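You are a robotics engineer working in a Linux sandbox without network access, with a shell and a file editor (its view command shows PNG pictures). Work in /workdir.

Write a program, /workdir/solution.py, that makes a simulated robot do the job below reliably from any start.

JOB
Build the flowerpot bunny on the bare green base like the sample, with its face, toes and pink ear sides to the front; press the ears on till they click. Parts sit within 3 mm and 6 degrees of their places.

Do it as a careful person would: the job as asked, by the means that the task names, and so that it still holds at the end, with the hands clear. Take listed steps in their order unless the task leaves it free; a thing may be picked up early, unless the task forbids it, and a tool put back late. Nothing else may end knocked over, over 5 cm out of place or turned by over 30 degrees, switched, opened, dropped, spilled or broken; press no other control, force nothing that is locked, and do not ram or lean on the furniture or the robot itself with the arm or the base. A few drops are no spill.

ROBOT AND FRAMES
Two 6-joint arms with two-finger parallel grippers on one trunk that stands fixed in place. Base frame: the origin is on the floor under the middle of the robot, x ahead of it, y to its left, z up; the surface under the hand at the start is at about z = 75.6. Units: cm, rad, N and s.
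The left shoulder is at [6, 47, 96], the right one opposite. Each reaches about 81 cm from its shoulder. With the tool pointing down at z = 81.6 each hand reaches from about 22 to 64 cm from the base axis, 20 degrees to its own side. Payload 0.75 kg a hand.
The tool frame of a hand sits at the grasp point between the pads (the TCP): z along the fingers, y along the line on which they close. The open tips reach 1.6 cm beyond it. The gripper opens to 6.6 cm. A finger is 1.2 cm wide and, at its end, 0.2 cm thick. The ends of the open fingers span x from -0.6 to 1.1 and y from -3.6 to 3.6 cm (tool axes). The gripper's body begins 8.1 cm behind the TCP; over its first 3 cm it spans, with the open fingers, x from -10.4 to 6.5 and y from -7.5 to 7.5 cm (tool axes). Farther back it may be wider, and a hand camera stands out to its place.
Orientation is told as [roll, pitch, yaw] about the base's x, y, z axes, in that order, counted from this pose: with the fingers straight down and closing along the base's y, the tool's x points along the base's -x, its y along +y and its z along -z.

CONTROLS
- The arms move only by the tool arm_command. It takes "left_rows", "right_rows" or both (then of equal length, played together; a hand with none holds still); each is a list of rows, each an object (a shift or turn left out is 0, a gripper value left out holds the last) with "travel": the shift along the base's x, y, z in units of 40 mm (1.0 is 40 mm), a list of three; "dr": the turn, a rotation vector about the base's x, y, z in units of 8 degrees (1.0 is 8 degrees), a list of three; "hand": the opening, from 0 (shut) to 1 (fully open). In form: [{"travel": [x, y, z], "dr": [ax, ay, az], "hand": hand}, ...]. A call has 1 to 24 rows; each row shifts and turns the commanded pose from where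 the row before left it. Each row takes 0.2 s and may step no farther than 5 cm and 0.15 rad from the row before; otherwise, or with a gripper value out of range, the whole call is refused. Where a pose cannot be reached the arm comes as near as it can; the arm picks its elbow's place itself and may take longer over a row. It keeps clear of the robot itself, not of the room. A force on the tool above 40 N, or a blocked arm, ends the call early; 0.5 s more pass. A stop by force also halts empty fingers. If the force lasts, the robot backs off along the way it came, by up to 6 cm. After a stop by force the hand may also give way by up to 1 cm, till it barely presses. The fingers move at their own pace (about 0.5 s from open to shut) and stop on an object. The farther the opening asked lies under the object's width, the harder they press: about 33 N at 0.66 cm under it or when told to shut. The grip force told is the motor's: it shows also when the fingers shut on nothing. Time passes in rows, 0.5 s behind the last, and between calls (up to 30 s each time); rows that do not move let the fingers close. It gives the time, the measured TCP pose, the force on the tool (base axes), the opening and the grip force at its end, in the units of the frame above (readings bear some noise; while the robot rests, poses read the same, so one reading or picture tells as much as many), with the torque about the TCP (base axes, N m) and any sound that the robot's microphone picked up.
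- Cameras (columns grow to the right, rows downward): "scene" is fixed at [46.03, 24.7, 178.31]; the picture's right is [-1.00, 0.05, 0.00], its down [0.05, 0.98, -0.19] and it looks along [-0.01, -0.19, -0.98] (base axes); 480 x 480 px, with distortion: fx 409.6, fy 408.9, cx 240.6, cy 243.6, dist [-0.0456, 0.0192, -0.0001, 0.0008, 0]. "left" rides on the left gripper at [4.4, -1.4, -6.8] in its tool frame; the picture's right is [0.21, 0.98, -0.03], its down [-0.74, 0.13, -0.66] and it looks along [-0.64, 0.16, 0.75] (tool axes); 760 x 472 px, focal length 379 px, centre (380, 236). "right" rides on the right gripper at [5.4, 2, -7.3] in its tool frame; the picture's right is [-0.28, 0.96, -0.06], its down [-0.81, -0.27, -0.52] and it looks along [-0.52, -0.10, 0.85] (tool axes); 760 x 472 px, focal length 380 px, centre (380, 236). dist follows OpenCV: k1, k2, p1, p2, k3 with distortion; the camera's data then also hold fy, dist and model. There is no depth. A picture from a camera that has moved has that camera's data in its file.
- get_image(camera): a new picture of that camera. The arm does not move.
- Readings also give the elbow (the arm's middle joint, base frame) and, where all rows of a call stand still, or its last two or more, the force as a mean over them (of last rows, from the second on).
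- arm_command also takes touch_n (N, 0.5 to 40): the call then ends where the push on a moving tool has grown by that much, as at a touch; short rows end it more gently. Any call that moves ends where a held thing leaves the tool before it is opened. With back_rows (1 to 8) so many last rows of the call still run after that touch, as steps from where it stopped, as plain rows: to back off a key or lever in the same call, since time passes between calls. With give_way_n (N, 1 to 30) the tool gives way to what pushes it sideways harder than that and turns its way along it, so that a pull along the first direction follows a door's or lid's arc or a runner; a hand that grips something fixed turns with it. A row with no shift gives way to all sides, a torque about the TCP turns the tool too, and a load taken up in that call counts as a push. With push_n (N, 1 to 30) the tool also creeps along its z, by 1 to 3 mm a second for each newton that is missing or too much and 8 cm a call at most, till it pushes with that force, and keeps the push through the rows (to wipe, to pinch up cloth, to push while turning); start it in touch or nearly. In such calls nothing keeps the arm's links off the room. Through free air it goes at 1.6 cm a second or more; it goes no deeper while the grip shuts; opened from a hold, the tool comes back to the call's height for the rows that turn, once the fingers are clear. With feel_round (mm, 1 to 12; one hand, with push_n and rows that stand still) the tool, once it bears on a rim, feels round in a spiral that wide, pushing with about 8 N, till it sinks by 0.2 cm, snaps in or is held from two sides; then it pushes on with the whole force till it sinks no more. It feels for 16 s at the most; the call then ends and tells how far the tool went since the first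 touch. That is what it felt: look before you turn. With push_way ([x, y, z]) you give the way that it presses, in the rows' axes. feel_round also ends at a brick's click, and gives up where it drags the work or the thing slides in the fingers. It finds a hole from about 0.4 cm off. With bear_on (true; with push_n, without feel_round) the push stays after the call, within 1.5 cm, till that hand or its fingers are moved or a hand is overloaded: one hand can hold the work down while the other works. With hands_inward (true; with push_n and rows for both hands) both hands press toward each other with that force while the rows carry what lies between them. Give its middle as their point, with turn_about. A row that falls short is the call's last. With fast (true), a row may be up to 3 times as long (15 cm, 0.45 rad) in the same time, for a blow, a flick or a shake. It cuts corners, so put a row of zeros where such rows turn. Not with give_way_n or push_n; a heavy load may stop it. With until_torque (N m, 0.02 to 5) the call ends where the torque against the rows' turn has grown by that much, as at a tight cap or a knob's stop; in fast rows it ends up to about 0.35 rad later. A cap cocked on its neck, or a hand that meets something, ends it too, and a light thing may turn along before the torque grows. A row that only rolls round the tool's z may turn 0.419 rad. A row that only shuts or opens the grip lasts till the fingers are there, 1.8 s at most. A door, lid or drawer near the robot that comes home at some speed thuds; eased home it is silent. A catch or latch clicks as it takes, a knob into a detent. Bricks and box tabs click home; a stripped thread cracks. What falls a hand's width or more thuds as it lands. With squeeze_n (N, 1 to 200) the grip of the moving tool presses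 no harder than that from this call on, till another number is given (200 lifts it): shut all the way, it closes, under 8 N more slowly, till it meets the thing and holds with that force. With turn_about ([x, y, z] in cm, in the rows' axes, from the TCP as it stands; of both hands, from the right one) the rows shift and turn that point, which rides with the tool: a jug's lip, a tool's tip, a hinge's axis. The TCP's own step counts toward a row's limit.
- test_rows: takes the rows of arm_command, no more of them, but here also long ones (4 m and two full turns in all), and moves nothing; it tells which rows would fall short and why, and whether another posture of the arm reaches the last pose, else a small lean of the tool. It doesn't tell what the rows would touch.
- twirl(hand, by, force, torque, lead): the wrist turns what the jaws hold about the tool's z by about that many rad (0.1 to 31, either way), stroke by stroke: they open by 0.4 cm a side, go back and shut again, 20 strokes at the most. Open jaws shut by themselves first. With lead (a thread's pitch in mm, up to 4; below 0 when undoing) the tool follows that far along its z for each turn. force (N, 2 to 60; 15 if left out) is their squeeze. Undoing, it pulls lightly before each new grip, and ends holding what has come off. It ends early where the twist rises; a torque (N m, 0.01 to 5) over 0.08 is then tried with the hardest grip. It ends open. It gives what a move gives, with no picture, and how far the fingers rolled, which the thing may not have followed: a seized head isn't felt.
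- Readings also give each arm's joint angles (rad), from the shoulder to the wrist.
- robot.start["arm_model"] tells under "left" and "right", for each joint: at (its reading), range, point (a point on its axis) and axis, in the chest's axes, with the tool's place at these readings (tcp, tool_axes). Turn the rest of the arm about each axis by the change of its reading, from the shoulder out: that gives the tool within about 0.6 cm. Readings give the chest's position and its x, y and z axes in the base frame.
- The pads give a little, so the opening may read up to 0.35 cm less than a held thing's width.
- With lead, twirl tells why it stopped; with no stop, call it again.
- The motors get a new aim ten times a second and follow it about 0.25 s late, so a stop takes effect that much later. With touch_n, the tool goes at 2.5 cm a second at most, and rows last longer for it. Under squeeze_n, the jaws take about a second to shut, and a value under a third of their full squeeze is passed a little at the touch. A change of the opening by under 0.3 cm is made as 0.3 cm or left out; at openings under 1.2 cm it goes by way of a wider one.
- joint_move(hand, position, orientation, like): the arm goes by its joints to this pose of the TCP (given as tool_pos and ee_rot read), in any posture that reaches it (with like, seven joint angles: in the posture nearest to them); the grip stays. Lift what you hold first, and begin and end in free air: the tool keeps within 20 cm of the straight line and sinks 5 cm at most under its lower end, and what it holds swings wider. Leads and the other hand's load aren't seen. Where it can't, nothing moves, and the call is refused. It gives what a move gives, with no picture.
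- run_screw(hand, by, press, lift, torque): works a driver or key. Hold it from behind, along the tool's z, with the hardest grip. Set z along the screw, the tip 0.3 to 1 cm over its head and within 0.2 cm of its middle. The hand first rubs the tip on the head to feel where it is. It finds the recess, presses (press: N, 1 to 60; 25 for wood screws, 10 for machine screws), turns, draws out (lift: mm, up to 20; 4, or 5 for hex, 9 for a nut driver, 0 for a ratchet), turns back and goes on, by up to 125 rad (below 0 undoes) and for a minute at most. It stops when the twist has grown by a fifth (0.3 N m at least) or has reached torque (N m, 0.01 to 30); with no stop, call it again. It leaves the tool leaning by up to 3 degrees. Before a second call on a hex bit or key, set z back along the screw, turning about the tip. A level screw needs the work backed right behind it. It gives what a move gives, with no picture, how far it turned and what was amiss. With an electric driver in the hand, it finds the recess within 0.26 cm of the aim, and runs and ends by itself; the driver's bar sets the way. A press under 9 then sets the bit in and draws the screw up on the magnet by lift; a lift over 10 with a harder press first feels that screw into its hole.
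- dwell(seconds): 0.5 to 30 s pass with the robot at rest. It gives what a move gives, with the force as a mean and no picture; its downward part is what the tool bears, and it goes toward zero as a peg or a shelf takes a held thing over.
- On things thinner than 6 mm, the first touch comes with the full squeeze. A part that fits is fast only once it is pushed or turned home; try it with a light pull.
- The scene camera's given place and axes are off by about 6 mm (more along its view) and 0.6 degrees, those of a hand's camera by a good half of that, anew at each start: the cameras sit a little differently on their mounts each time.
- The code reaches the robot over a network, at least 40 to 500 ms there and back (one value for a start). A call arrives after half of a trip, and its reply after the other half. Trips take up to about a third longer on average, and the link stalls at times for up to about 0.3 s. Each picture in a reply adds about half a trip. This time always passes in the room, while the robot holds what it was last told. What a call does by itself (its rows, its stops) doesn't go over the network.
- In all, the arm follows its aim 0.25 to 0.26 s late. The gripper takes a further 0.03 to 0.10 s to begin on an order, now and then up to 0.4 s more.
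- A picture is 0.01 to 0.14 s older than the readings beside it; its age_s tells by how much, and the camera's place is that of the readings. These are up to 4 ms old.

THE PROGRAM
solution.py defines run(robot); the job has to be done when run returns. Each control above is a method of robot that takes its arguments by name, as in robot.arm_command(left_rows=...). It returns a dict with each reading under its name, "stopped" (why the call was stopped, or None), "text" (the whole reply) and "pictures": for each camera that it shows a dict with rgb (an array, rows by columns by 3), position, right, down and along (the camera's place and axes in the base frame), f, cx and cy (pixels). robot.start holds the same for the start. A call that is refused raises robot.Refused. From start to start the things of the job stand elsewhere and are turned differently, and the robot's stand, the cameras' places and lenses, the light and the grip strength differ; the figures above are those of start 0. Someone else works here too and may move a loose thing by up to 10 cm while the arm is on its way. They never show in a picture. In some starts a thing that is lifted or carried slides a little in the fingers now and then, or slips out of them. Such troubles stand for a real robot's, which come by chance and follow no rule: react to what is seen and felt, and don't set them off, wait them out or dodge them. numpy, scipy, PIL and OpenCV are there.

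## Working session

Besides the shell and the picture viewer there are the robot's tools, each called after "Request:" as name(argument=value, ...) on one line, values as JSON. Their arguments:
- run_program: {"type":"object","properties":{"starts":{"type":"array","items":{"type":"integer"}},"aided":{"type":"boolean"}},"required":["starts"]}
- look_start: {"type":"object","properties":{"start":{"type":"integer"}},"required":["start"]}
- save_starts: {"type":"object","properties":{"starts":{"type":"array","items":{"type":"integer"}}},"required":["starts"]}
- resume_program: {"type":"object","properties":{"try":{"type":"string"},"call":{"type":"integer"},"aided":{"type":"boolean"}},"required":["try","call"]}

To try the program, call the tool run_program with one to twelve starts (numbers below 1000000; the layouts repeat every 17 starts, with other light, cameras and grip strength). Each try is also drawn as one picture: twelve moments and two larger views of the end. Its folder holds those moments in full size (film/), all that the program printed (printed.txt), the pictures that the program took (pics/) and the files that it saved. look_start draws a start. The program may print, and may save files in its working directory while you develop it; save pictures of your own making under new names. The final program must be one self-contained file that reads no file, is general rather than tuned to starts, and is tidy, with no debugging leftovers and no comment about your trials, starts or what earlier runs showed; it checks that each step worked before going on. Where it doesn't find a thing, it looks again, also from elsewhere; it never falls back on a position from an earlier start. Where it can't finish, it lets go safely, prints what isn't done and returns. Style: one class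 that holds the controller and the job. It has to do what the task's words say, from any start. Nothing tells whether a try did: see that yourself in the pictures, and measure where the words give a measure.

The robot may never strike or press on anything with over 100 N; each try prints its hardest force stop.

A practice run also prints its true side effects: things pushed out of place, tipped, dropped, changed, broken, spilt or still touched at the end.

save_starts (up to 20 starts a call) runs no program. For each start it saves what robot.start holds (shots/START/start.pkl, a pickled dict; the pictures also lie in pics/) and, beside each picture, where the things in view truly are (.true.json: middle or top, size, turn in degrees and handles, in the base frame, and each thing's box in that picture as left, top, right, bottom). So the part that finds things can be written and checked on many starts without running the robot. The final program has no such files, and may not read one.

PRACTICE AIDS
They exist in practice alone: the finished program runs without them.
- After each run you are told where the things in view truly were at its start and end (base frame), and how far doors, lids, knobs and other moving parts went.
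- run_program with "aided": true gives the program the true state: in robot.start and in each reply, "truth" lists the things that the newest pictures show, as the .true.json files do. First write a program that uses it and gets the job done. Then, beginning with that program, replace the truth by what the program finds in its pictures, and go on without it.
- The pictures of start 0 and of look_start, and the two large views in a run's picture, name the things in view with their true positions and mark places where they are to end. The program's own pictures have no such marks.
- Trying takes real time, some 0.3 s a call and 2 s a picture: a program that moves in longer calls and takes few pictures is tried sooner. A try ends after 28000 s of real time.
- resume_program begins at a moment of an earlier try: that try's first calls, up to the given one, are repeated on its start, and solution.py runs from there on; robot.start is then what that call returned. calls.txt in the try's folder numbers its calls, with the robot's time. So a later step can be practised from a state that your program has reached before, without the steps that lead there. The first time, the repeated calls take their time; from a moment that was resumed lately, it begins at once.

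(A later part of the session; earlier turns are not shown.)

```bash
cd /workdir && cat src/r_job.py; cat dev/wrap.py dev/mk.py dev/env.py dev/sub.py
```

```text
    # ------------------------------------------------------------ the job

    def seat_pose(self, seat):
        pose = self.things[0].pose @ shift(np.multiply(SEATS[seat][1], self.scale))
        for head in self.things:
            if SEATS[seat][0] == "ear" and head.kind == "head" and head.seat is not None:
                pose[:3, 3] = carry(head.pose, (SEATS[seat][1] - SEATS[head.seat][1]) * self.scale)
        return pose

    def look_around(self):
        views = []
        for arm in self.arms:
            self.follow(arm, list(joint_steps(arm.side, arm.q, REST, 3.5)))
        for arm in self.arms:
            for q in [*SURVEY, REST]:
                self.follow(arm, [*joint_steps(arm.side, arm.q, q, 3.5), q])
                views.append(self.snap(arm))
        return views

    def confirm(self, thing, views, spread=0.3):
        """Sharpens the pose of a loose thing, which has to be about where it is thought to be."""
        lines = self.fit(views, [self.sliding(thing, spread, 0.05 * (thing.kind != "pot"), 0.05, 0.01)], (14, 5, 3))
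        self.show('confirm', lines, thing)  # DEV
        if support(lines) < 0.25:
            raise Setback(f"the {thing.kind} is not where it was")

    def in_hand(self, arm, doubt=1.0):
        return [arm.load], arm.tool @ shift(PINCH), doubt * np.array([0.15, 0.06, 0.15, 0.03, 0.07, 0.03])

    def on_base(self, seat, doubt=1.0):
        """The moves that the base can make with all that is on it, and the play of each part in its seat."""
        built = [t for t in self.things if t.seat is not None]
        whole = [self.things[0], *built], self.seat_pose(seat), doubt * np.array([0.2, 0.2, 0.1, 0.003, 0.003, 0.02])
        return [whole] + [self.sliding(t, 0.03, 0.04 * (t.kind != "pot"), 0.03, 0.01) for t in built]

    def pick(self, plan):
        arm, thing = plan.arm, plan.thing
        approach = inverse(thing.pose) @ plan.tool
        top = carry(self.solid(thing)[1], SHAPES[thing.kind].points)[:, 2].max()
        clear = top - carry(plan.tool, PINCH)[2] + 1.2
        self.travel(arm, joints_for(arm.side, shift((clear + 2.5) * Z) @ plan.tool))
        self.confirm(thing, [self.snap(arm)])
        self.creep(arm, shift(clear * Z) @ thing.pose @ approach, 0.15)
        self.confirm(thing, [self.snap(arm)], 0.1)
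        self.set_fingers(arm, plan.width + 1.0)
        self.creep(arm, shift(0.5 * Z) @ thing.pose @ approach, 0.1)
        self.glide(arm, thing.pose @ approach)
        print('  at', (arm.tool - thing.pose @ approach)[:3, 3].round(2))  # DEV
        self.set_fingers(arm, 0, squeeze_n=40 if thing.kind == "ear" else 20)
        print('  width', arm.width, plan.width)  # DEV
        if abs(arm.width - plan.width) > 0.55:
            raise Setback(f"the grip on the {thing.kind} missed")
        slip = carry(inverse(arm.tool) @ thing.pose @ approach, PINCH) - PINCH
        thing.pose, thing.hand, thing.seat, arm.load = shift(slip * [1, 0, 1]) @ inverse(plan.grip), arm, None, thing
        self.glide(arm, shift(4 * Z) @ arm.tool)
        lines = self.fit([self.snap(arm)], [self.in_hand(arm)], (16, 6, 3))
        self.show('held', lines, thing)  # DEV

    def release(self, arm, rise):
        thing = arm.load
        thing.pose, thing.hand, arm.load = self.place_of(thing), None, None
        self.set_fingers(arm, arm.width + 0.7)
        self.glide(arm, shift(rise * Z) @ arm.tool)
        self.set_fingers(arm, OPEN)

    def put_down(self, arm, pose):
        tool = pose @ inverse(arm.load.pose)
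        self.travel(arm, joints_for(arm.side, shift(3.5 * Z) @ tool))
        self.creep(arm, shift(0.7 * Z) @ tool, 0.15)
        self.glide(arm, shift(-0.15 * Z) @ tool, 0.5)
        print('  at', (arm.tool - tool)[:3, 3].round(2))  # DEV
        self.release(arm, 6)

    def insert(self, arm, seat, pose):
        thing, watcher = arm.load, self.other(arm)
        spin = inverse(self.seat_pose(seat)) @ pose
        clear, entry = np.multiply(ENTRIES[thing.kind], self.scale)

        def over(height):
            return shift(height * Z) @ self.seat_pose(seat) @ spin @ inverse(thing.pose)

        def mouth():
            return carry(thing.pose, (clear - entry) * Z)

        def offset():
            return carry(arm.tool, mouth()) - carry(over(0), mouth())

        def sight(doubt):
            before = offset()  # DEV
            lines = self.fit([self.snap(a) for a in (arm, watcher)], [self.in_hand(arm, doubt), *self.on_base(seat, doubt)], (12, 5, 3, 3))
            self.show('sight', lines, thing)  # DEV
            print('  offset', before.round(2), offset().round(2))  # DEV

        peg = carry(self.seat_pose(seat), clear * Z)
        host = min((t for t in self.things if t.hand is None),
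                   key=lambda t: depth_outside(SHAPES[t.kind], carry(inverse(t.pose), peg) / self.scale))
        stage = over(clear + 1.5)
        marks = [(peg, host), (carry(stage @ thing.pose, 0.5 * Z), thing)]
        stances = joints_for(arm.side, np.array([stage, over(0), over(clear + 5)]))
        self.travel(watcher, self.viewpoint(watcher, marks, stances, [(stage @ arm.bracket)[:3, 3]]))
        lines = self.fit([self.snap(watcher)], self.on_base(seat), (12, 4))
        self.show('base', lines, self.things[0])  # DEV
        if support(lines) < 0.25:
            raise Setback("the base is not where it was")
        self.travel(arm, joints_for(arm.side, over(clear + 4)))
        self.creep(arm, over(clear + 1.5), 0.2)
        sight(1.0)
        self.creep(arm, over(entry + 0.5), 0.1, mouth())
        sight(0.5)
        for attempt in range(4):
            self.creep(arm, over(entry + 0.3), 0.04, mouth(), 7)
            self.glide(arm, over(entry - 0.55), 0.3)
            print('  down', (offset() - entry * Z).round(2), self.reply[arm.name + '_contact_force'])  # DEV
            if offset()[2] < entry - 0.3:
                break
            sight(0.5)  # DEV
            self.creep(arm, over(entry + 0.5), 0.1, mouth())
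            sight(0.5)
        else:
            raise Setback(f"the {thing.kind} does not go on")
        self.glide(arm, over(-0.2), 0.5)
        print('  home', offset().round(2), self.reply[arm.name + '_contact_force'])  # DEV
        if thing.kind == "ear":
            raise SystemExit  # DEV
        self.release(arm, clear + 5 if thing.kind != "pot" else 8)
        thing.seat = seat
        lines = self.fit([self.snap(a) for a in (arm, watcher)], [self.sliding(thing, 0.1, 0.05, 0.2, 0.02), *self.on_base(seat)], (10, 4, 3))
        self.show('seated', lines, thing)  # DEV
        print('  SEATED', thing.kind, step_between(self.seat_pose(seat) @ spin, thing.pose).round(3))  # DEV

    def fill(self, seat):
        for _ in range(5):
            self.checkpoint()  # DEV
            loose = [t for t in self.things if t.kind == SEATS[seat][0] and t.seat is None]
            plan = min((self.plan(thing, seat) for thing in loose), key=lambda plan: plan.cost)
            print('PLAN', seat, plan.thing.kind, plan.arm.name, round(plan.cost, 2))  # DEV
            if plan.cost > 50:
                raise Setback(f"no grip gets the {plan.thing.kind} to its seat")
            self.pick(plan)
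            final = plan.left == 0
            costs = self.grip_cost(plan.arm, plan.poses @ inverse(plan.thing.pose),
                                   plan.width + np.where(final, 0.5, 1.0), plan.thing)
            best = np.argmin(costs * np.where(final, 2, 1) + plan.left)
            if final[best]:
                return self.insert(plan.arm, seat, plan.poses[best])
            self.put_down(plan.arm, plan.poses[best])

    def work(self):
        if not self.things:
            for arm in self.arms:
                self.anchor(arm, 3.0)
            self.take_stock(self.look_around())
        for seat in range(len(SEATS)):
            if all(t.seat != seat for t in self.things):
                self.fill(seat)


def run(robot):
    BunnyBuilder(robot).work()


# ---- dev wrapper
import pickle as _pk, time as _tm, traceback as _tb
np.set_printoptions(suppress=True, linewidth=200, legacy='1.25')
class _Log:
    def __init__(s,r): s._r=r; s.start=r.start; s.Refused=r.Refused; s.log=[('start',{},r.start)]; s.base=0
    def __getattr__(s,n):
        def f(**kw):
            r=getattr(s._r,n)(**kw); c={k:v for k,v in r.items() if k!='pictures'}
            c['pictures']={k:{a:b for a,b in p.items() if a!='rgb'} for k,p in (r.get('pictures') or {}).items()}
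            s.log.append((n,kw,c))
            for k,v in r.items():
                if 'sound' in k or 'hear' in k: print('  SOUND',k,v)
            return r
        return f
_fits=[]
def _n(b): return b.robot.base+len(b.robot.log)-1
def _state(b): return _pk.dumps({k:v for k,v in vars(b).items() if k not in('robot','chart','reply','views','total')})
_fit=BunnyBuilder.fit; _snap=BunnyBuilder.snap
def _snap2(b,arm):
    v=_snap(b,arm); v.call=len(b.robot.log)-1; return v
def _fit2(b,views,moves,*a,**k):
    b._before={id(t):t.pose for g,_,_ in moves for t in g}; _fit2.last=(views,moves,a); return _fit(b,views,moves,*a,**k)
def _show(b,tag,lines,thing):
    views,moves,a=_fit2.last; d=step_between(b._before[id(thing)],thing.pose)
    print(' ',_n(b),tag,thing.kind,'support',[round(support(lines,thing,i),2) for i in range(len(views))],'all %.2f'%support(lines),'moved',d[:3].round(2),np.degrees(d[3:]).round(1))
    st={k:v for k,v in vars(b).items() if k not in('robot','chart','reply','views','total','bare')}
    _fits.append((_n(b),tag,_pk.dumps((st,thing,[Record(call=v.call,arm=v.arm,stances=v.stances) for v in views],moves,a,[(t,b._before[id(t)]) for g,_,_ in moves for t in g]))))
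def _checkpoint(b):
    print('CHECKPOINT',_n(b),'t',b.reply.get('time')); open('ck_%d.pkl'%_n(b),'wb').write(_state(b))
BunnyBuilder.fit=_fit2; BunnyBuilder.show=_show; BunnyBuilder.checkpoint=_checkpoint; BunnyBuilder.snap=_snap2
def run(robot):
    r=_Log(robot); t=_tm.time()
    try:
        if _RESUME:
            import base64,zlib
            b=object.__new__(BunnyBuilder); vars(b).update(_pk.loads(zlib.decompress(base64.b64decode(_RESUME[1])))); b.robot=r; r.base=_RESUME[0]; b.reply=r.start
        else: b=BunnyBuilder(r)
        b.work()
    except (Exception,SystemExit): print(_tb.format_exc()[-700:])
    finally: _pk.dump(r.log,open('log.pkl','wb')); _pk.dump(_fits,open('fits.pkl','wb')); print('wall %.0f cpu %.0f'%(_tm.time()-t,_tm.process_time()))
_out=open('out.txt','w'); _print=print
def print(*a):
    _print(*a,file=_out,flush=True)
    if str(a[0])[:1] not in ' ' and not str(a[0]).startswith(('find','CHECK','PLAN','jaws','cal')): _print(*a)
# python3 dev/mk.py [run start call] : builds the logging version into solution.py
import sys,glob,base64,zlib,os
s=''.join(open(f).read() for f in sorted(glob.glob('/workdir/src/*.py')))+open('/workdir/dev/wrap.py').read()
r=None
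if len(sys.argv)>3:
    n,st,c=map(int,sys.argv[1:4]); r=(c,base64.b64encode(zlib.compress(open(glob.glob('/workdir/runs/%03d_start%d'%(n,st)+'/ck_%d.pkl'%c)[0],'rb').read())).decode())
s+='_RESUME=%r\n'%(r,)
if os.environ.get('EXTRA'): s+=open(os.environ['EXTRA']).read()
compile(s,'s','exec'); open('/workdir/solution.py','w').write(s)
import sys,time; sys.path.insert(0,'/workdir/dev')
from u import *
for f in sorted(glob.glob('/workdir/src/[a-l]*.py')): exec(compile(open(f).read(),f,'exec'))
open('/tmp/cls.py','w').write(''.join(open(f).read() for f in sorted(glob.glob('/workdir/src/[m-z]*.py'))))
exec(compile(open('/tmp/cls.py').read(),'/tmp/cls.py','exec'))
np.set_printoptions(precision=3,suppress=True,linewidth=250)
RUNS=[(14,4),(14,13)]+[(15,s) for s in (102,103,104,105,107,108,109,110,111,112,113,114)]
def overlay(v,lines,centre,r,n=300,label=''):
    u=project(v,np.array(centre)[None])[0]; s=n/2/(r*v.focal/max(1,carry(inverse(v.camera),np.array(centre))[2]))
    im=cv2.warpAffine(v.rgb,np.array([[-s,0,n/2+s*u[0]],[0,-s,n/2+s*u[1]]]),(n,n),flags=cv2.INTER_CUBIC)
    for l in lines:
        for k,p in enumerate(l.pixels):
            g=getattr(l,'good',None)
            cv2.circle(im,tuple(np.round((n/2-s*(p-u))*8).astype(int).tolist()),8,(0,255,255) if g is None or g[k] else (255,0,255),-1,cv2.LINE_AA,3)
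    return cv2.putText(im,label,(3,13),0,.45,(255,255,0),1,cv2.LINE_AA)
def sub(f,a,b):
    f='/workdir/src/'+f if '/' not in f else f
    s=open(f).read(); assert s.count(a)==1,(f,a,s.count(a)); open(f,'w').write(s.replace(a,b))
def between(f,a,b,new):
    f='/workdir/src/'+f; s=open(f).read(); i=s.index(a); j=s.index(b,i) if b else len(s); open(f,'w').write(s[:i]+new+s[j:])
```

```bash
cd /workdir && cat dev/replay.py dev/see.py dev/flex.py dev/u.py; ls dev runs
```

```text
_LC={}
def fits(n,s): return pickle.load(open(glob.glob('/workdir/runs/%03d_start%d/fits.pkl'%(n,s))[0],'rb'))
def pic_of(n,s,call):
    if (n,s) not in _LC:
        d=glob.glob('/workdir/runs/%03d_start%s'%(n,s))[0]; L=load2(n,s,False)
        fs=sorted([f for f in glob.glob(d+'/pics/*.png') if not os.path.basename(f).startswith('000_')],key=lambda f:int(os.path.basename(f).split('_')[0]))
        I=[i for i,x in enumerate(L) if i and x[2]['pictures']]; _LC[n,s]=L,dict(zip(I[::-1],fs[::-1]))
    L,F=_LC[n,s]; p=dict(list(L[call][2]['pictures'].values())[0]); p['rgb']=cv2.imread(F[call])[...,::-1]; return p,L[call][2].get('truth')
def restore(n,s,entry,before=True):
    st,thing,vs,moves,a,bef=pickle.loads(entry[2]); b=object.__new__(BunnyBuilder); vars(b).update(st); V=[]
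    for w in vs:
        p,tr=pic_of(n,s,w.call); v=b.view_of(w.arm,p); v.stances=w.stances; v.truth=tr; V.append(b.register(v))
    if before:
        for t,p in bef: t.pose=p
    return b,thing,V,moves,a
def draw(b,thing,V,L,r=4.5,n=300,label='',dots=True):
    for l in L: l.good=l.met>.3
    o=[]
    for i,v in enumerate(V):
        c=b.middle_of(thing); im=overlay(v,[l for l in L if l.view==i and dots],c,r,n)
        up=np.diff(project(v,np.array([c,c+Z])),axis=0)[0]; k=int(np.round(np.arctan2(up[0],up[1])/(np.pi/2)))
        o.append(cv2.putText(np.ascontiguousarray(np.rot90(im,-k)),label+' %.2f'%support(L,thing,i),(3,13),0,.45,(255,255,0),1,cv2.LINE_AA))
    return o
if __name__=='__main__' and sys.argv[0].endswith('see.py'):
    ims=[]
    for n,s,calls in eval(sys.argv[1]):
        for e in fits(n,s):
            if e[0] in calls:
                b,t,V,moves,a=restore(n,s,e); L=b.fit(V,moves,*a); ims+=draw(b,t,V,L,float(os.environ.get('R',4.5)),int(os.environ.get('N',300)),'%d:%d'%(s,e[0]),not os.environ.get('RAW'))
    mont(ims,int(os.environ.get('C',4)))
exec(open('/workdir/dev/env.py').read()); exec(open('/workdir/dev/replay.py').read())
exec(open('dev/env.py').read()); exec(open('dev/replay.py').read()); exec(open('dev/old16.py').read())
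def gl(side,q):
    def h(q):
        e,t=links(side,q); return .35*e[...,2,3]+.6*carry(t,-20*Z)[...,2]+.3*t[...,2,3]
    return (h(q+1e-5*np.eye(6))-h(q))/1e-5
src=open('src/c_calibration.py').read(); src=src[src.index('def calibrate'):]
src=src.replace('calibrate(arms, views, height)','cal2(arms, views, height, tracks, feats, sp)').replace('    tracks = feature_tracks(views, height)\n','').replace('5e-4)]','5e-4), sp]')
src=src.replace('            view.camera = camera_at(','            mine[:6,len(errors)-len(sp):]=feats(view)\n            view.camera = camera_at(')
src=src[:src.index('    for arm, change in zip')]+'    return errors,np.sqrt(np.diag(np.linalg.inv(stiffness))),((errors/spread)**2).sum(),(misses**2).sum()\n'
exec(src)
def allviews(n,s):
    F=fits(n,s); b=restore(n,s,F[0])[0]; L=_LC[n,s][0]; V=[]; lastq={}
    for i,(nm,k,r) in enumerate(L):
        if i==0: continue
        if nm!='get_image':
            q0=[a.q for a in b.arms]; b.take_in(r)
            for a,q in zip(b.arms,q0): a.heading=np.where(abs(a.q-q)>.004,np.sign(a.q-q),a.heading)
            continue
        a=b.arms[k['camera']=='right']
        if a.name in lastq and norm(lastq[a.name]-a.q)<.15: continue
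        lastq[a.name]=a.q; v=b.view_of(a,pic_of(n,s,i)[0]); v.heading=a.heading; V.append(v)
    return b,V
if len(sys.argv)>1:
  for n,s in eval(sys.argv[1]):
    b,V=allviews(n,s); tr=feature_tracks(V,b.table); print(len(V),tr.shape,np.isfinite(tr[...,0]).sum(1))
    for name,f,sp in [('none',lambda v:np.zeros((6,0)),[]),('flex',lambda v:np.diag(gl(v.arm.side,v.reading))[:,1:5],[3e-4]*4),('gain',lambda v:np.diag(v.reading-REST),[.01]*6),('lash',lambda v:np.diag(v.heading),[.003]*6)]:
        e,sd,c1,c2=cal2(b.arms,V,b.table,tr,f,sp); k=len(e)-len(sp)
        print(name,'prior %.0f data %.0f'%(c1,c2),e[k:]*1e3,sd[k:]*1e3,'view noise',e[24:k].reshape(-1,6).std(0)*1e3); print('    offs',(e[:6]*1e3).round(1),(e[12:18]*1e3).round(1),(sd[:6]*1e3).round(1))
import numpy as np, cv2, pickle, glob
def mont(ims,cols,name='v/a.png',s=1,rgb=True):
    ims=[cv2.resize(i,None,fx=s,fy=s,interpolation=cv2.INTER_AREA if s<1 else cv2.INTER_CUBIC) if s!=1 else i for i in ims]
    H=max(i.shape[0] for i in ims); W=max(i.shape[1] for i in ims)
    rows=(len(ims)+cols-1)//cols
    o=np.zeros((rows*H,cols*W,3),np.uint8)
    for k,i in enumerate(ims):
        if i.ndim==2: i=np.dstack([i]*3)
        o[k//cols*H:k//cols*H+i.shape[0],k%cols*W:k%cols*W+i.shape[1]]=i
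    cv2.imwrite('/workdir/'+name,o[...,::-1] if rgb else o)
def load(n,s='*'):
    return pickle.load(open(glob.glob('/workdir/runs/%03d_start%s/log.pkl'%(n,s),recursive=True)[0],'rb'))
import json, os
NAMES={'green plaster base':'base','wooden bunny paw':'paw','flowered clay pot':'pot','blue pleated ruff':'ruff','wooden bunny head':'head','wooden carrot ornament':'carrot','wooden bunny ear':'ear','sample flowerpot bunny':'sample','drying peg holder':'holder'}
def shot_truth(i):
    o={}
    for c in ['scene','left','right']:
        f=f'/workdir/shots/{i}/pics/000_{c}.true.json'
        if os.path.exists(f):
            for t in json.load(open(f))['things']:
                if 'size' in t: o[(t['name'],tuple(t['centre']))]=dict(t,kind=NAMES.get(t['name'],t['name']))
    return [o[k] for k in sorted(o)]
def plot(series,size=(420,300),title=''):
    W,H=size; im=np.full((H,W,3),255,np.uint8); cols=[(220,0,0),(0,150,0),(0,0,220),(200,120,0),(150,0,200),(0,160,160)]
    a=np.vstack([np.c_[x,y] for x,y in series]); lo=a.min(0); hi=a.max(0)+1e-9
    for k,(x,y) in enumerate(series):
        p=((np.c_[x,y]-lo)/(hi-lo)*[W-20,-(H-36)]+[10,H-10]).astype(np.int32)
        cv2.polylines(im,[p],False,cols[k%6],1,cv2.LINE_AA)
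        for q in p: cv2.circle(im,tuple(map(int,q)),1,cols[k%6],-1)
    cv2.putText(im,'%s x %.3g..%.3g y %.3g..%.3g'%(title,lo[0],hi[0],lo[1],hi[1]),(5,15),0,.45,(0,0,0),1,cv2.LINE_AA)
    return im
def load2(n,s='*',pics=True):
    d=glob.glob('/workdir/runs/%03d_start%s'%(n,s))[0]; L=pickle.load(open(d+'/log.pkl','rb'))
    if pics:
        fs=sorted([f for f in glob.glob(d+'/pics/*.png') if not os.path.basename(f).startswith('000_')],key=lambda f:int(os.path.basename(f).split('_')[0]))
        P=[p for n,k,r in L[1:] for p in r['pictures'].values()]
        assert len(P)==len(fs),(len(P),len(fs))
        for p,f in zip(P,fs): p['rgb']=np.ascontiguousarray(cv2.imread(f)[...,::-1])
    return L
dev:
all_find.sh
anchored.pkl
cal_102.pkl
cal_103.pkl
cal_104.pkl
cal_105.pkl
cal_107.pkl
cal_108.pkl
cal_109.pkl
cal_110.pkl
cal_111.pkl
cal_112.pkl
cal_113.pkl
cal_114.pkl
cal_13.pkl
cal_4.pkl
e1.py
e2.py
env.py
flex.py
kba.py
kba6.pkl
kfit.py
lib0.py
lib1.py
meas.py
mk.py
old16.py
optsurvey.py
replay.py
scales.pkl
see.py
sf1.py
sf_finger.py
sfm.py
sfm4.pkl
sfm6.pkl
shapefit.py
sub.py
sysid.py
t1.py
t2.py
t_cal.py
t_find.py
t_plan.py
u.py
wrap.py

runs:
002_start8
003_start0
004_start0
006_start16
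007_start1
007_start7
008_start1
008_start7
009_start3
010_start3
011_start16
012_start16
013_start16
014_start13
014_start4
015_start102
015_start103
015_start104
015_start105
015_start107
015_start108
015_start109
015_start110
015_start111
015_start112
015_start113
015_start114
016_start104
016_start105
016_start110
```

```bash
cd /workdir && ls runs/016_start105 runs/016_start105/film && cat runs/016_start105/out.txt | cut -c1-150 | head -150; cat dev/old16.py dev/sysid.py
```

```text
runs/016_start105:
calls.txt
ck_112.pkl
ck_184.pkl
ck_217.pkl
ck_273.pkl
ck_348.pkl
ck_418.pkl
ck_58.pkl
film
film.png
fits.pkl
log.pkl
out.txt
pics
printed.txt
solution.py

runs/016_start105/film:
00_0s.png
01_24s.png
02_50s.png
03_77s.png
04_132s.png
05_166s.png
06_209s.png
07_261s.png
08_329s.png
09_410s.png
10_508s.png
11_614s.png
jaws 0.87 [ 0.231  0.164 -0.06  -0.002 -0.003 -0.003]
jaws 0.83 [-0.339 -0.053  0.274  0.001 -0.002 -0.002]
cal 481 [-0.03   0.01  -0.032  0.019  0.001 -0.045] 0.00049
find base ['0.69/0.57'] others ['0.10/0.23', '0.09/0.22', '0.11/0.21', '0.09/0.20', '0.10/0.19']
find sample ['0.51/0.37'] others []
find holder ['0.70/0.41'] others ['0.35/0.29']
find head ['0.76/0.68'] others ['0.18/0.29', '0.13/0.28', '0.14/0.27', '0.17/0.26', '0.12/0.24']
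find pot ['0.48/0.49'] others ['0.13/0.32', '0.11/0.30', '0.12/0.22', '0.10/0.22', '0.09/0.21']
find ruff ['0.58/0.49'] others ['0.14/0.31', '0.18/0.25', '0.10/0.22', '0.12/0.20', '0.13/0.20']
find carrot ['0.77/0.34'] others ['0.29/0.31', '0.20/0.31', '0.20/0.29', '0.23/0.29']
find paw ['0.56/0.46', '0.71/0.41'] others ['0.20/0.32', '0.14/0.32']
find ear ['0.44/0.26', '0.41/0.24'] others ['0.12/0.18', '0.07/0.18', '0.08/0.17', '0.09/0.17', '0.09/0.16', '0.08/0.16']
CHECKPOINT 58 t 97.4
PLAN 0 paw right 0.07
  travel right cost 1.1 2 [0.63 0.54 1.57 0.2  1.04 1.47]
  60 confirm paw support [0.63] all 0.63 moved [ 0.14 -0.    0.02] [-0.1 -0.5  0. ]
  creep 1 [-0.    0.02 -0.06] [ -0. -21.  -8.  -1.  -2.  -0.]
  62 confirm paw support [0.62] all 0.62 moved [ 0.02 -0.01 -0.02] [-0.3 -0.4  0.2]
  creep 1 [0.07 0.05 0.06] [  0. -20.  -9.  -2.   1.   3.]
  at [-0.03 -0.04 -0.05]
  width 2.31 2.3105207948124837
  68 held paw support [0.49] all 0.49 moved [0.01 0.03 0.03] [-0.5  0.6 -0.6]
  viewpoint 3.47 dist 26 dip 62
  travel left cost 2.0 2 [ 1.47  0.74  1.62 -1.59  1.38  0.33]
  71 base base support [0.59] all 0.59 moved [-0.01 -0.13 -0.12] [0.  0.1 0.4]
  travel right cost 1.8 5 [ 0.87  0.64  1.33 -0.12  1.04 -2.4 ]
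  creep 1 [ 0.02 -0.01 -0.1 ] [ -1. -22.  -8.   2.  -0.   4.]
  76 sight paw support [0.52, 0.41] all 0.57 moved [-0.08  0.03  0.07] [ 0.1  1.7 -0.1]
  offset [ 0.02 -0.02  2.15] [-0.14 -0.15  2.02]
  creep 3 [-0.07 -0.04 -0.11] [ -2. -24.  -7.   2.   0.  -2.]
  81 sight paw support [0.53, 0.34] all 0.56 moved [-0.    0.   -0.04] [ 0.2 -0.9  0.3]
  offset [-0.07 -0.04  1.14] [-0.09 -0.05  1.16]
  creep 1 [-0.02 -0.03  0.03] [ -2. -23.  -8.   2.  -1.  -1.]
  down [ 0.01  0.12 -0.13] [-2.1, -2.0, 6.9]
  85 sight paw support [0.55, 0.49] all 0.59 moved [-0.  0. -0.] [-0.1 -0.1  0.1]
  offset [0.01 0.12 0.62] [-0.02  0.11  0.63]
  creep 3 [ 0.04 -0.03  0.01] [ -1. -23.  -8.  -2.   0.   4.]
  90 sight paw support [0.53, 0.47] all 0.57 moved [0.01 0.   0.03] [ 0.1  0.6 -0. ]
  offset [ 0.04 -0.03  1.26] [ 0.07 -0.02  1.24]
  creep 2 [-0.03  0.02  0.03] [ -1. -22.  -9.  -2.  -1.   3.]
  down [ 0.12  0.03 -0.24] [-0.7, -0.8, 5.3]
  95 sight paw support [0.55, 0.51] all 0.60 moved [-0.   -0.   -0.02] [ 0.1  0.2 -0.1]
  offset [0.12 0.03 0.51] [0.12 0.04 0.52]
  creep 5 [ 0.04 -0.05 -0.1 ] [  1. -23.  -8.  -2.  -4.   3.]
  102 sight paw support [0.55, 0.43] all 0.57 moved [0. 0. 0.] [-0.1  0.1  0.1]
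  offset [ 0.04 -0.05  1.15] [ 0.07 -0.03  1.16]
  creep 3 [-0. -0.  0.] [ -1. -23.  -8.  -2.  -1.   1.]
  down [ 0.09 -0.07 -0.53] [0.5, 0.2, 2.2]
  home [ 0.12 -0.04  0.04] [0.4, -0.5, 4.5]
  112 seated paw support [0.63, 0.56] all 0.62 moved [-0.11  0.03 -0.01] [ 0.6  0.6 -0.6]
  SEATED paw [ 0.046  0.002  0.017  0.008  0.004 -0.008]
CHECKPOINT 112 t 190.2
PLAN 1 paw left 1.43
  travel left cost 3.3 5 [ 0.41  0.64  1.49  0.32  0.54 -0.57]
  115 confirm paw support [0.62] all 0.62 moved [ 0.16  0.   -0.02] [ 0.  -0.5  0.4]
  creep 1 [ 0.06 -0.1  -0.02] [ -2. -23.  -2.   9.  -7. -10.]
  117 confirm paw support [0.56] all 0.56 moved [ 0.03 -0.   -0.02] [0.7 0.4 0.7]
  creep 2 [-0.07 -0.03 -0.12] [ -0. -23.  -6.   3.  -5.   2.]
  at [-0.1  -0.01 -0.07]
  width 3.36 3.372111430266868
  124 held paw support [0.49] all 0.49 moved [-0.09  0.03  0.01] [0.6 1.  0.5]
  viewpoint 2.15 dist 17 dip 58
  travel right cost 1.3 4 [ 0.42  0.94  1.08  0.9   1.49 -0.43]
  127 base base support [0.6] all 0.58 moved [0.22 0.1  0.12] [ 0.3 -0.1 -0.1]
  travel left cost 1.3 4 [ 0.88  0.77  1.17  0.36  0.74 -0.71]
  creep 1 [-0.1  -0.01 -0.05] [ -1. -23.  -7.   1.  -4.  -1.]
  131 sight paw support [0.47, 0.23] all 0.41 moved [ 0.03  0.05 -0.08] [-1.6 -1.1 -0.7]
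  offset [-0.1  -0.01  2.2 ] [-0.04  0.12  2.27]
  creep 2 [ 0.03  0.01 -0.13] [ -2. -25.  -8.   7.  -6.  -2.]
  135 sight paw support [0.32, 0.42] all 0.41 moved [ 0.02  0.02 -0.04] [ 0.9 -3.2  0.6]
  offset [0.03 0.01 1.12] [0.08 0.07 1.11]
  creep 6 [-0.05 -0.02 -0.05] [ -2. -29.  -5.   3.  -4.  -2.]
  down [ 0.02 -0.08 -0.24] [-1.5, -0.1, 2.7]
  144 sight paw support [0.32, 0.28] all 0.37 moved [ 0.04 -0.01 -0.03] [ 0.5  3.  -0.2]
  offset [ 0.02 -0.08  0.51] [-0.01 -0.08  0.54]
  creep 2 [ 0.08  0.02 -0.01] [ -1. -31.   1.   4.  -8.  -5.]
  148 sight paw support [0.35, 0.43] all 0.48 moved [-0.01 -0.    0.02] [ 1.  -1.5 -0.3]
  offset [0.08 0.02 1.24] [ 0.15 -0.    1.21]
  creep 7 [-0.08  0.04 -0.06] [ -2. -29.  -2.   7. -11.  -4.]
  down [ 0.16 -0.16 -0.1 ] [0.3, -1.0, 2.6]
  158 sight paw support [0.32, 0.23] all 0.37 moved [-0.01 -0.01  0.01] [-0.9  0.3  0.4]
  offset [ 0.16 -0.16  0.65] [ 0.08 -0.21  0.62]
  creep 3 [ 0.07 -0.04  0.18] [ -2. -29.  -5.   2. -10.  -1.]
  163 sight paw support [0.4, 0.29] all 0.41 moved [-0.01  0.02  0.01] [0.2 1.5 0. ]
  offset [ 0.07 -0.04  1.43] [ 0.14 -0.05  1.48]
  creep 3 [-0.   -0.02  0.01] [ -3. -31.   0.   9.  -7.  -7.]
  down [ 0.04 -0.08 -0.19] [1.4, -1.4, 6.2]
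  169 sight paw support [0.36, 0.28] all 0.39 moved [ 0.   -0.   -0.01] [-0.2 -2.   0.3]
  offset [ 0.04 -0.08  0.55] [-0.02 -0.07  0.54]
  creep 2 [0.04 0.02 0.1 ] [  0. -27.  -6.   1.  -7.  -1.]
  173 sight paw support [0.41, 0.35] all 0.41 moved [ 0.02 -0.01 -0.01] [ 0.5  1.7 -0.6]
  offset [0.04 0.02 1.35] [ 0.12 -0.09  1.32]
  creep 4 [0.03 0.   0.01] [ -0. -32.   3.   5.  -9.  -8.]
  down [-0.01 -0.02 -0.36] [1.2, -1.9, 2.1]
  home [-0.04  0.04  0.03] [-5.2, 7.3, 1.1]
  184 seated paw support [0.58, 0.38] all 0.51 moved [-0.01  0.05  0.  ] [-0.4 -0.  -0.7]
  SEATED paw [-0.029  0.007  0.013 -0.005 -0.003 -0.001]
CHECKPOINT 184 t 272.2
PLAN 2 carrot right 1.16
  travel right cost 8.3 4 [ 0.76  0.49  1.78 -0.82  0.52  1.35]
  186 confirm carrot support [0.71] all 0.71 moved [ 0.09 -0.12 -0.02] [-0.  -0.  -0.1]
  creep 1 [0.06 0.09 0.09] [ -1. -23.  -8.  -1.   1.  -0.]
  188 confirm carrot support [0.65] all 0.65 moved [ 0.06 -0.01 -0.02] [ 0.  -0.1 -0. ]
  creep 2 [-0.07 -0.06 -0.06] [ -0. -23.  -7.  -2.  -1.   2.]
  at [-0.01 -0.07 -0.09]
  width 1.44 1.5611626991976242
  195 held carrot support [0.52] all 0.52 moved [-0.24  0.1   0.03] [-0.9 -1.  -0.8]
  viewpoint 1.91 dist 18 dip 61
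  travel left cost 4.9 5 [ 0.73  0.88  0.96  0.68  1.23 -1.87]
  198 base base support [0.67] all 0.64 moved [-0.08 -0.17 -0.08] [-0.3 -0.1  0.4]
  travel right cost 1.3 4 [0.46 0.63 1.54 1.07 1.01 1.23]
  creep 1 [-0.02 -0.14 -0.17] [  0. -24.  -5.   5.  -1.  -3.]
  202 sight carrot support [0.41, 0.49] all 0.62 moved [-0.03 -0.09 -0.05] [0.1 0.2 0.6]
  offset [-0.03 -0.18  2.41] [-0.14 -0.34  2.41]
  creep 1 [ 0.01 -0.02 -0.07] [ -0. -23.  -7.   5.   1.   1.]
  205 sight carrot support [0.44, 0.46] all 0.61 moved [-0.01 -0.01  0.01] [ 0.  -0.1  0.1]
  offset [ 0.01 -0.02  1.51] [-0.04 -0.01  1.51]
  creep 5 [-0.01  0.04 -0.  ] [ -0. -24.  -6.   2.  -0.   4.]
  down [ 0.    0.   -0.57] [-5.1, -2.2, 3.2]
  home [0.12 0.08 0.03] [-2.0, -1.6, 6.4]
  217 seated carrot support [0.55, 0.48] all 0.61 moved [-0.14 -0.11  0.03] [-0.3 -0.5 -0.3]
  SEATED carrot [ 0.016 -0.02   0.046 -0.007 -0.006 -0.01 ]
CHECKPOINT 217 t 318.8
PLAN 3 pot left 0.47
  travel left cost 1.2 4 [ 1.02  0.47  1.75 -0.92  0.86 -1.34]
  219 confirm pot support [0.51] all 0.51 moved [ 0.01 -0.   -0.08] [0.2 0.7 0. ]
  creep 2 [-0.12  0.1   0.01] [ -1. -21.  -9.   0.   1.  -5.]
  222 confirm pot support [0.52] all 0.52 moved [-0.02 -0.02 -0.05] [0.2 0.1 0. ]
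  creep 1 [ 0.03  0.05 -0.1 ] [ -1. -24.  -6.  -5.  -2.   1.]
  at [ 0.04 -0.18  0.09]
  width 4.93 4.787565610872713
  228 held pot support [0.57] all 0.57 moved [ 0.12  0.02 -0.05] [-0.5  1.1  0.1]
  viewpoint 3.21 dist 26 dip 64
  travel right cost 1.4 4 [0.18 0.74 1.48 1.72 1.36 1.57]
  230 base base support [0.56] all 0.54 moved [0.21 0.07 0.08] [ 0.2 -0.  -0.2]
  travel left cost 1.7 4 [0.79 0.76 0.92 0.46 0.93 2.34]
  creep 2 [ 0.11  0.1  -0.11] [  1. -24.  -8.   1.  -3.  -1.]
  236 sight pot support [0.58, 0.56] all 0.59 moved [-0.05 -0.08  0.  ] [ 0.5 -0.1 -0.3]
  offset [0.1  0.1  9.48] [0.31 0.18 9.45]
  creep 1 [ 0.06 -0.02 -0.03] [  1. -25.  -6.   4.  -4.  -2.]
  239 sight pot support [0.6, 0.51] all 0.61 moved [-0.02 -0.    0.01] [-0.1 -0.1  0.2]
  offset [ 0.06 -0.02  3.8 ] [ 0.06 -0.02  3.8 ]
  creep 7 [-0.03  0.   -0.04] [  2. -29. -11.   1.  -0.   3.]
  down [-0.05 -0.13 -0.16] [0.0, -2.0, 1.5]
  249 sight pot support [0.61, 0.49] all 0.61 moved [-0.01  0.   -0.  ] [-0.   0.   0.1]
  offset [-0.05 -0.13  3.17] [-0.07 -0.1   3.19]
  creep 4 [ 0.06 -0.    0.17] [  0. -23. -12.  -0.  -2.   6.]
  255 sight pot support [0.6, 0.45] all 0.58 moved [-0.05  0.01  0.04] [ 0.1 -0.1 -0.2]
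  offset [ 0.06 -0.    4.  ] [ 0.07 -0.04  3.92]
  creep 3 [-0.01 -0.01  0.02] [ -0. -24. -12.   4.  -3.   0.]
OFF={'left':np.array([0.0155,0.0028,0.0022,-0.0221,-0.0223,0.0062]),'right':np.array([-0.0102,-0.0009,0.0062,0.0089,0.0088,-0.0558])}
MNT={'left':nudge(np.eye(4),[.004,-.373,.476,-.0004,.0002,0]),'right':nudge(np.eye(4),[.228,.3325,.348,-.0074,.0047,.0026])}
def old(n,b=None):
    L=load(n)
    if b is None:
        b=BunnyBuilder(Record(start=L[0][1])); b.table=76.7
        for a in b.arms: a.error=np.r_[OFF[a.name],step_between(a.bracket,a.bracket@MNT[a.name])]
        b.arms[0].balance=np.float32([.96,1.03,.98]); b.arms[1].balance=np.float32([1,.98,1.1])
    V=[]
    for t,x in L:
        if t=='pic' and x['c']!='scene':
            b.take_in(x['r']); v=b.view_of(b.arms[x['c']=='right'],x['p']); v.tag=x['tag']; V.append(v)
    return b,V
def thing_of(t,z=None):
    k=NAMES[t['name']]; T=shift([*t['centre'][:2],t['foot_top_z'][0]])@about(Z,np.radians(t['yaw']))
    if k=='carrot' and t['tilt']>45: T=shift(t['centre'])@about(Z,np.radians(t['yaw']))@about(X,np.radians(84))@shift(-3*Z)
    if k=='sample': k='plinth'
    return Record(kind=k,pose=T,hand=None)
def surveyed(n,sn):
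    L=load2(n,sn); b=BunnyBuilder(Record(start=L[0][2])); E,C,P=pickle.load(open(f'/workdir/dev/cal_{sn}.pkl','rb'))
    for a,e in zip(b.arms,E): a.error=e
    V=[]
    for nm,k,r in L[1:]:
        if nm!='get_image': b.take_in(r)
        for h,p in r['pictures'].items(): V.append(b.view_of(b.arms[h=='right'],p))
    for a in b.arms: a.balance=white_balance([v for v in V if v.arm is a])
    return b,V,P
def dataset(n,s):
    L=load2(n,s,False); b=BunnyBuilder(Record(start=L[0][2])); aim={}; D=[]
    for i,(nm,k,r) in enumerate(L[1:],1):
        if nm in('get_image','test_rows'): continue
        prev={a.name:a.q.copy() for a in b.arms}; b.take_in(r)
        if nm=='joint_move':
            T=shift(k['position']); T[:3,:3]=Rotation.from_euler('xyz',k['orientation']).as_matrix(); aim[k['hand']]=T@FINGERS_DOWN
        for a in b.arms:
            rows=k.get(a.name+'_rows')
            if rows and a.name in aim:
                path=[aim[a.name]]
                for w in rows: path.append(nudge(path[-1],np.r_[np.multiply(w.get('travel',[0,0,0]),4),np.radians(8*np.array(w.get('dr',[0,0,0])))]))
                aim[a.name]=path[-1]
                if r['stopped'] or any('out of reach' in x for x in r): del aim[a.name]; continue
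                J=jacobian(a.side,a.q); W=np.r_[np.array(r[a.name+'_contact_force'])/100,r[a.name+'_torque']]
                D.append(Record(i=i,side=a.side,q=a.q.copy(),q0=prev[a.name],cmd=joints_for(a.side,np.array(path)),tau=-J.T@W,F=np.array(r[a.name+'_contact_force']),J=J,tool=a.tool,rows=len(rows),grip='hand' in rows[0],width=a.width,path=path))
    return D
def scat(sets,title,size=(330,250)):
    W,H=size; im=np.full((H,W,3),255,np.uint8); a=np.vstack([np.c_[x,y] for x,y in sets]); lo=a.min(0); hi=a.max(0)+1e-9
    for c,(x,y) in zip([(220,0,0),(0,0,220),(0,160,0),(0,0,0)],sets):
        for p in ((np.c_[x,y]-lo)/(hi-lo)*[W-20,-(H-36)]+[10,H-10]).astype(int).tolist(): cv2.circle(im,p,2,c,-1)
    return cv2.putText(im,'%s x %.3g..%.3g y %.3g..%.3g'%(title,lo[0],hi[0],lo[1],hi[1]),(5,15),0,.4,(0,0,0),1,cv2.LINE_AA)
```

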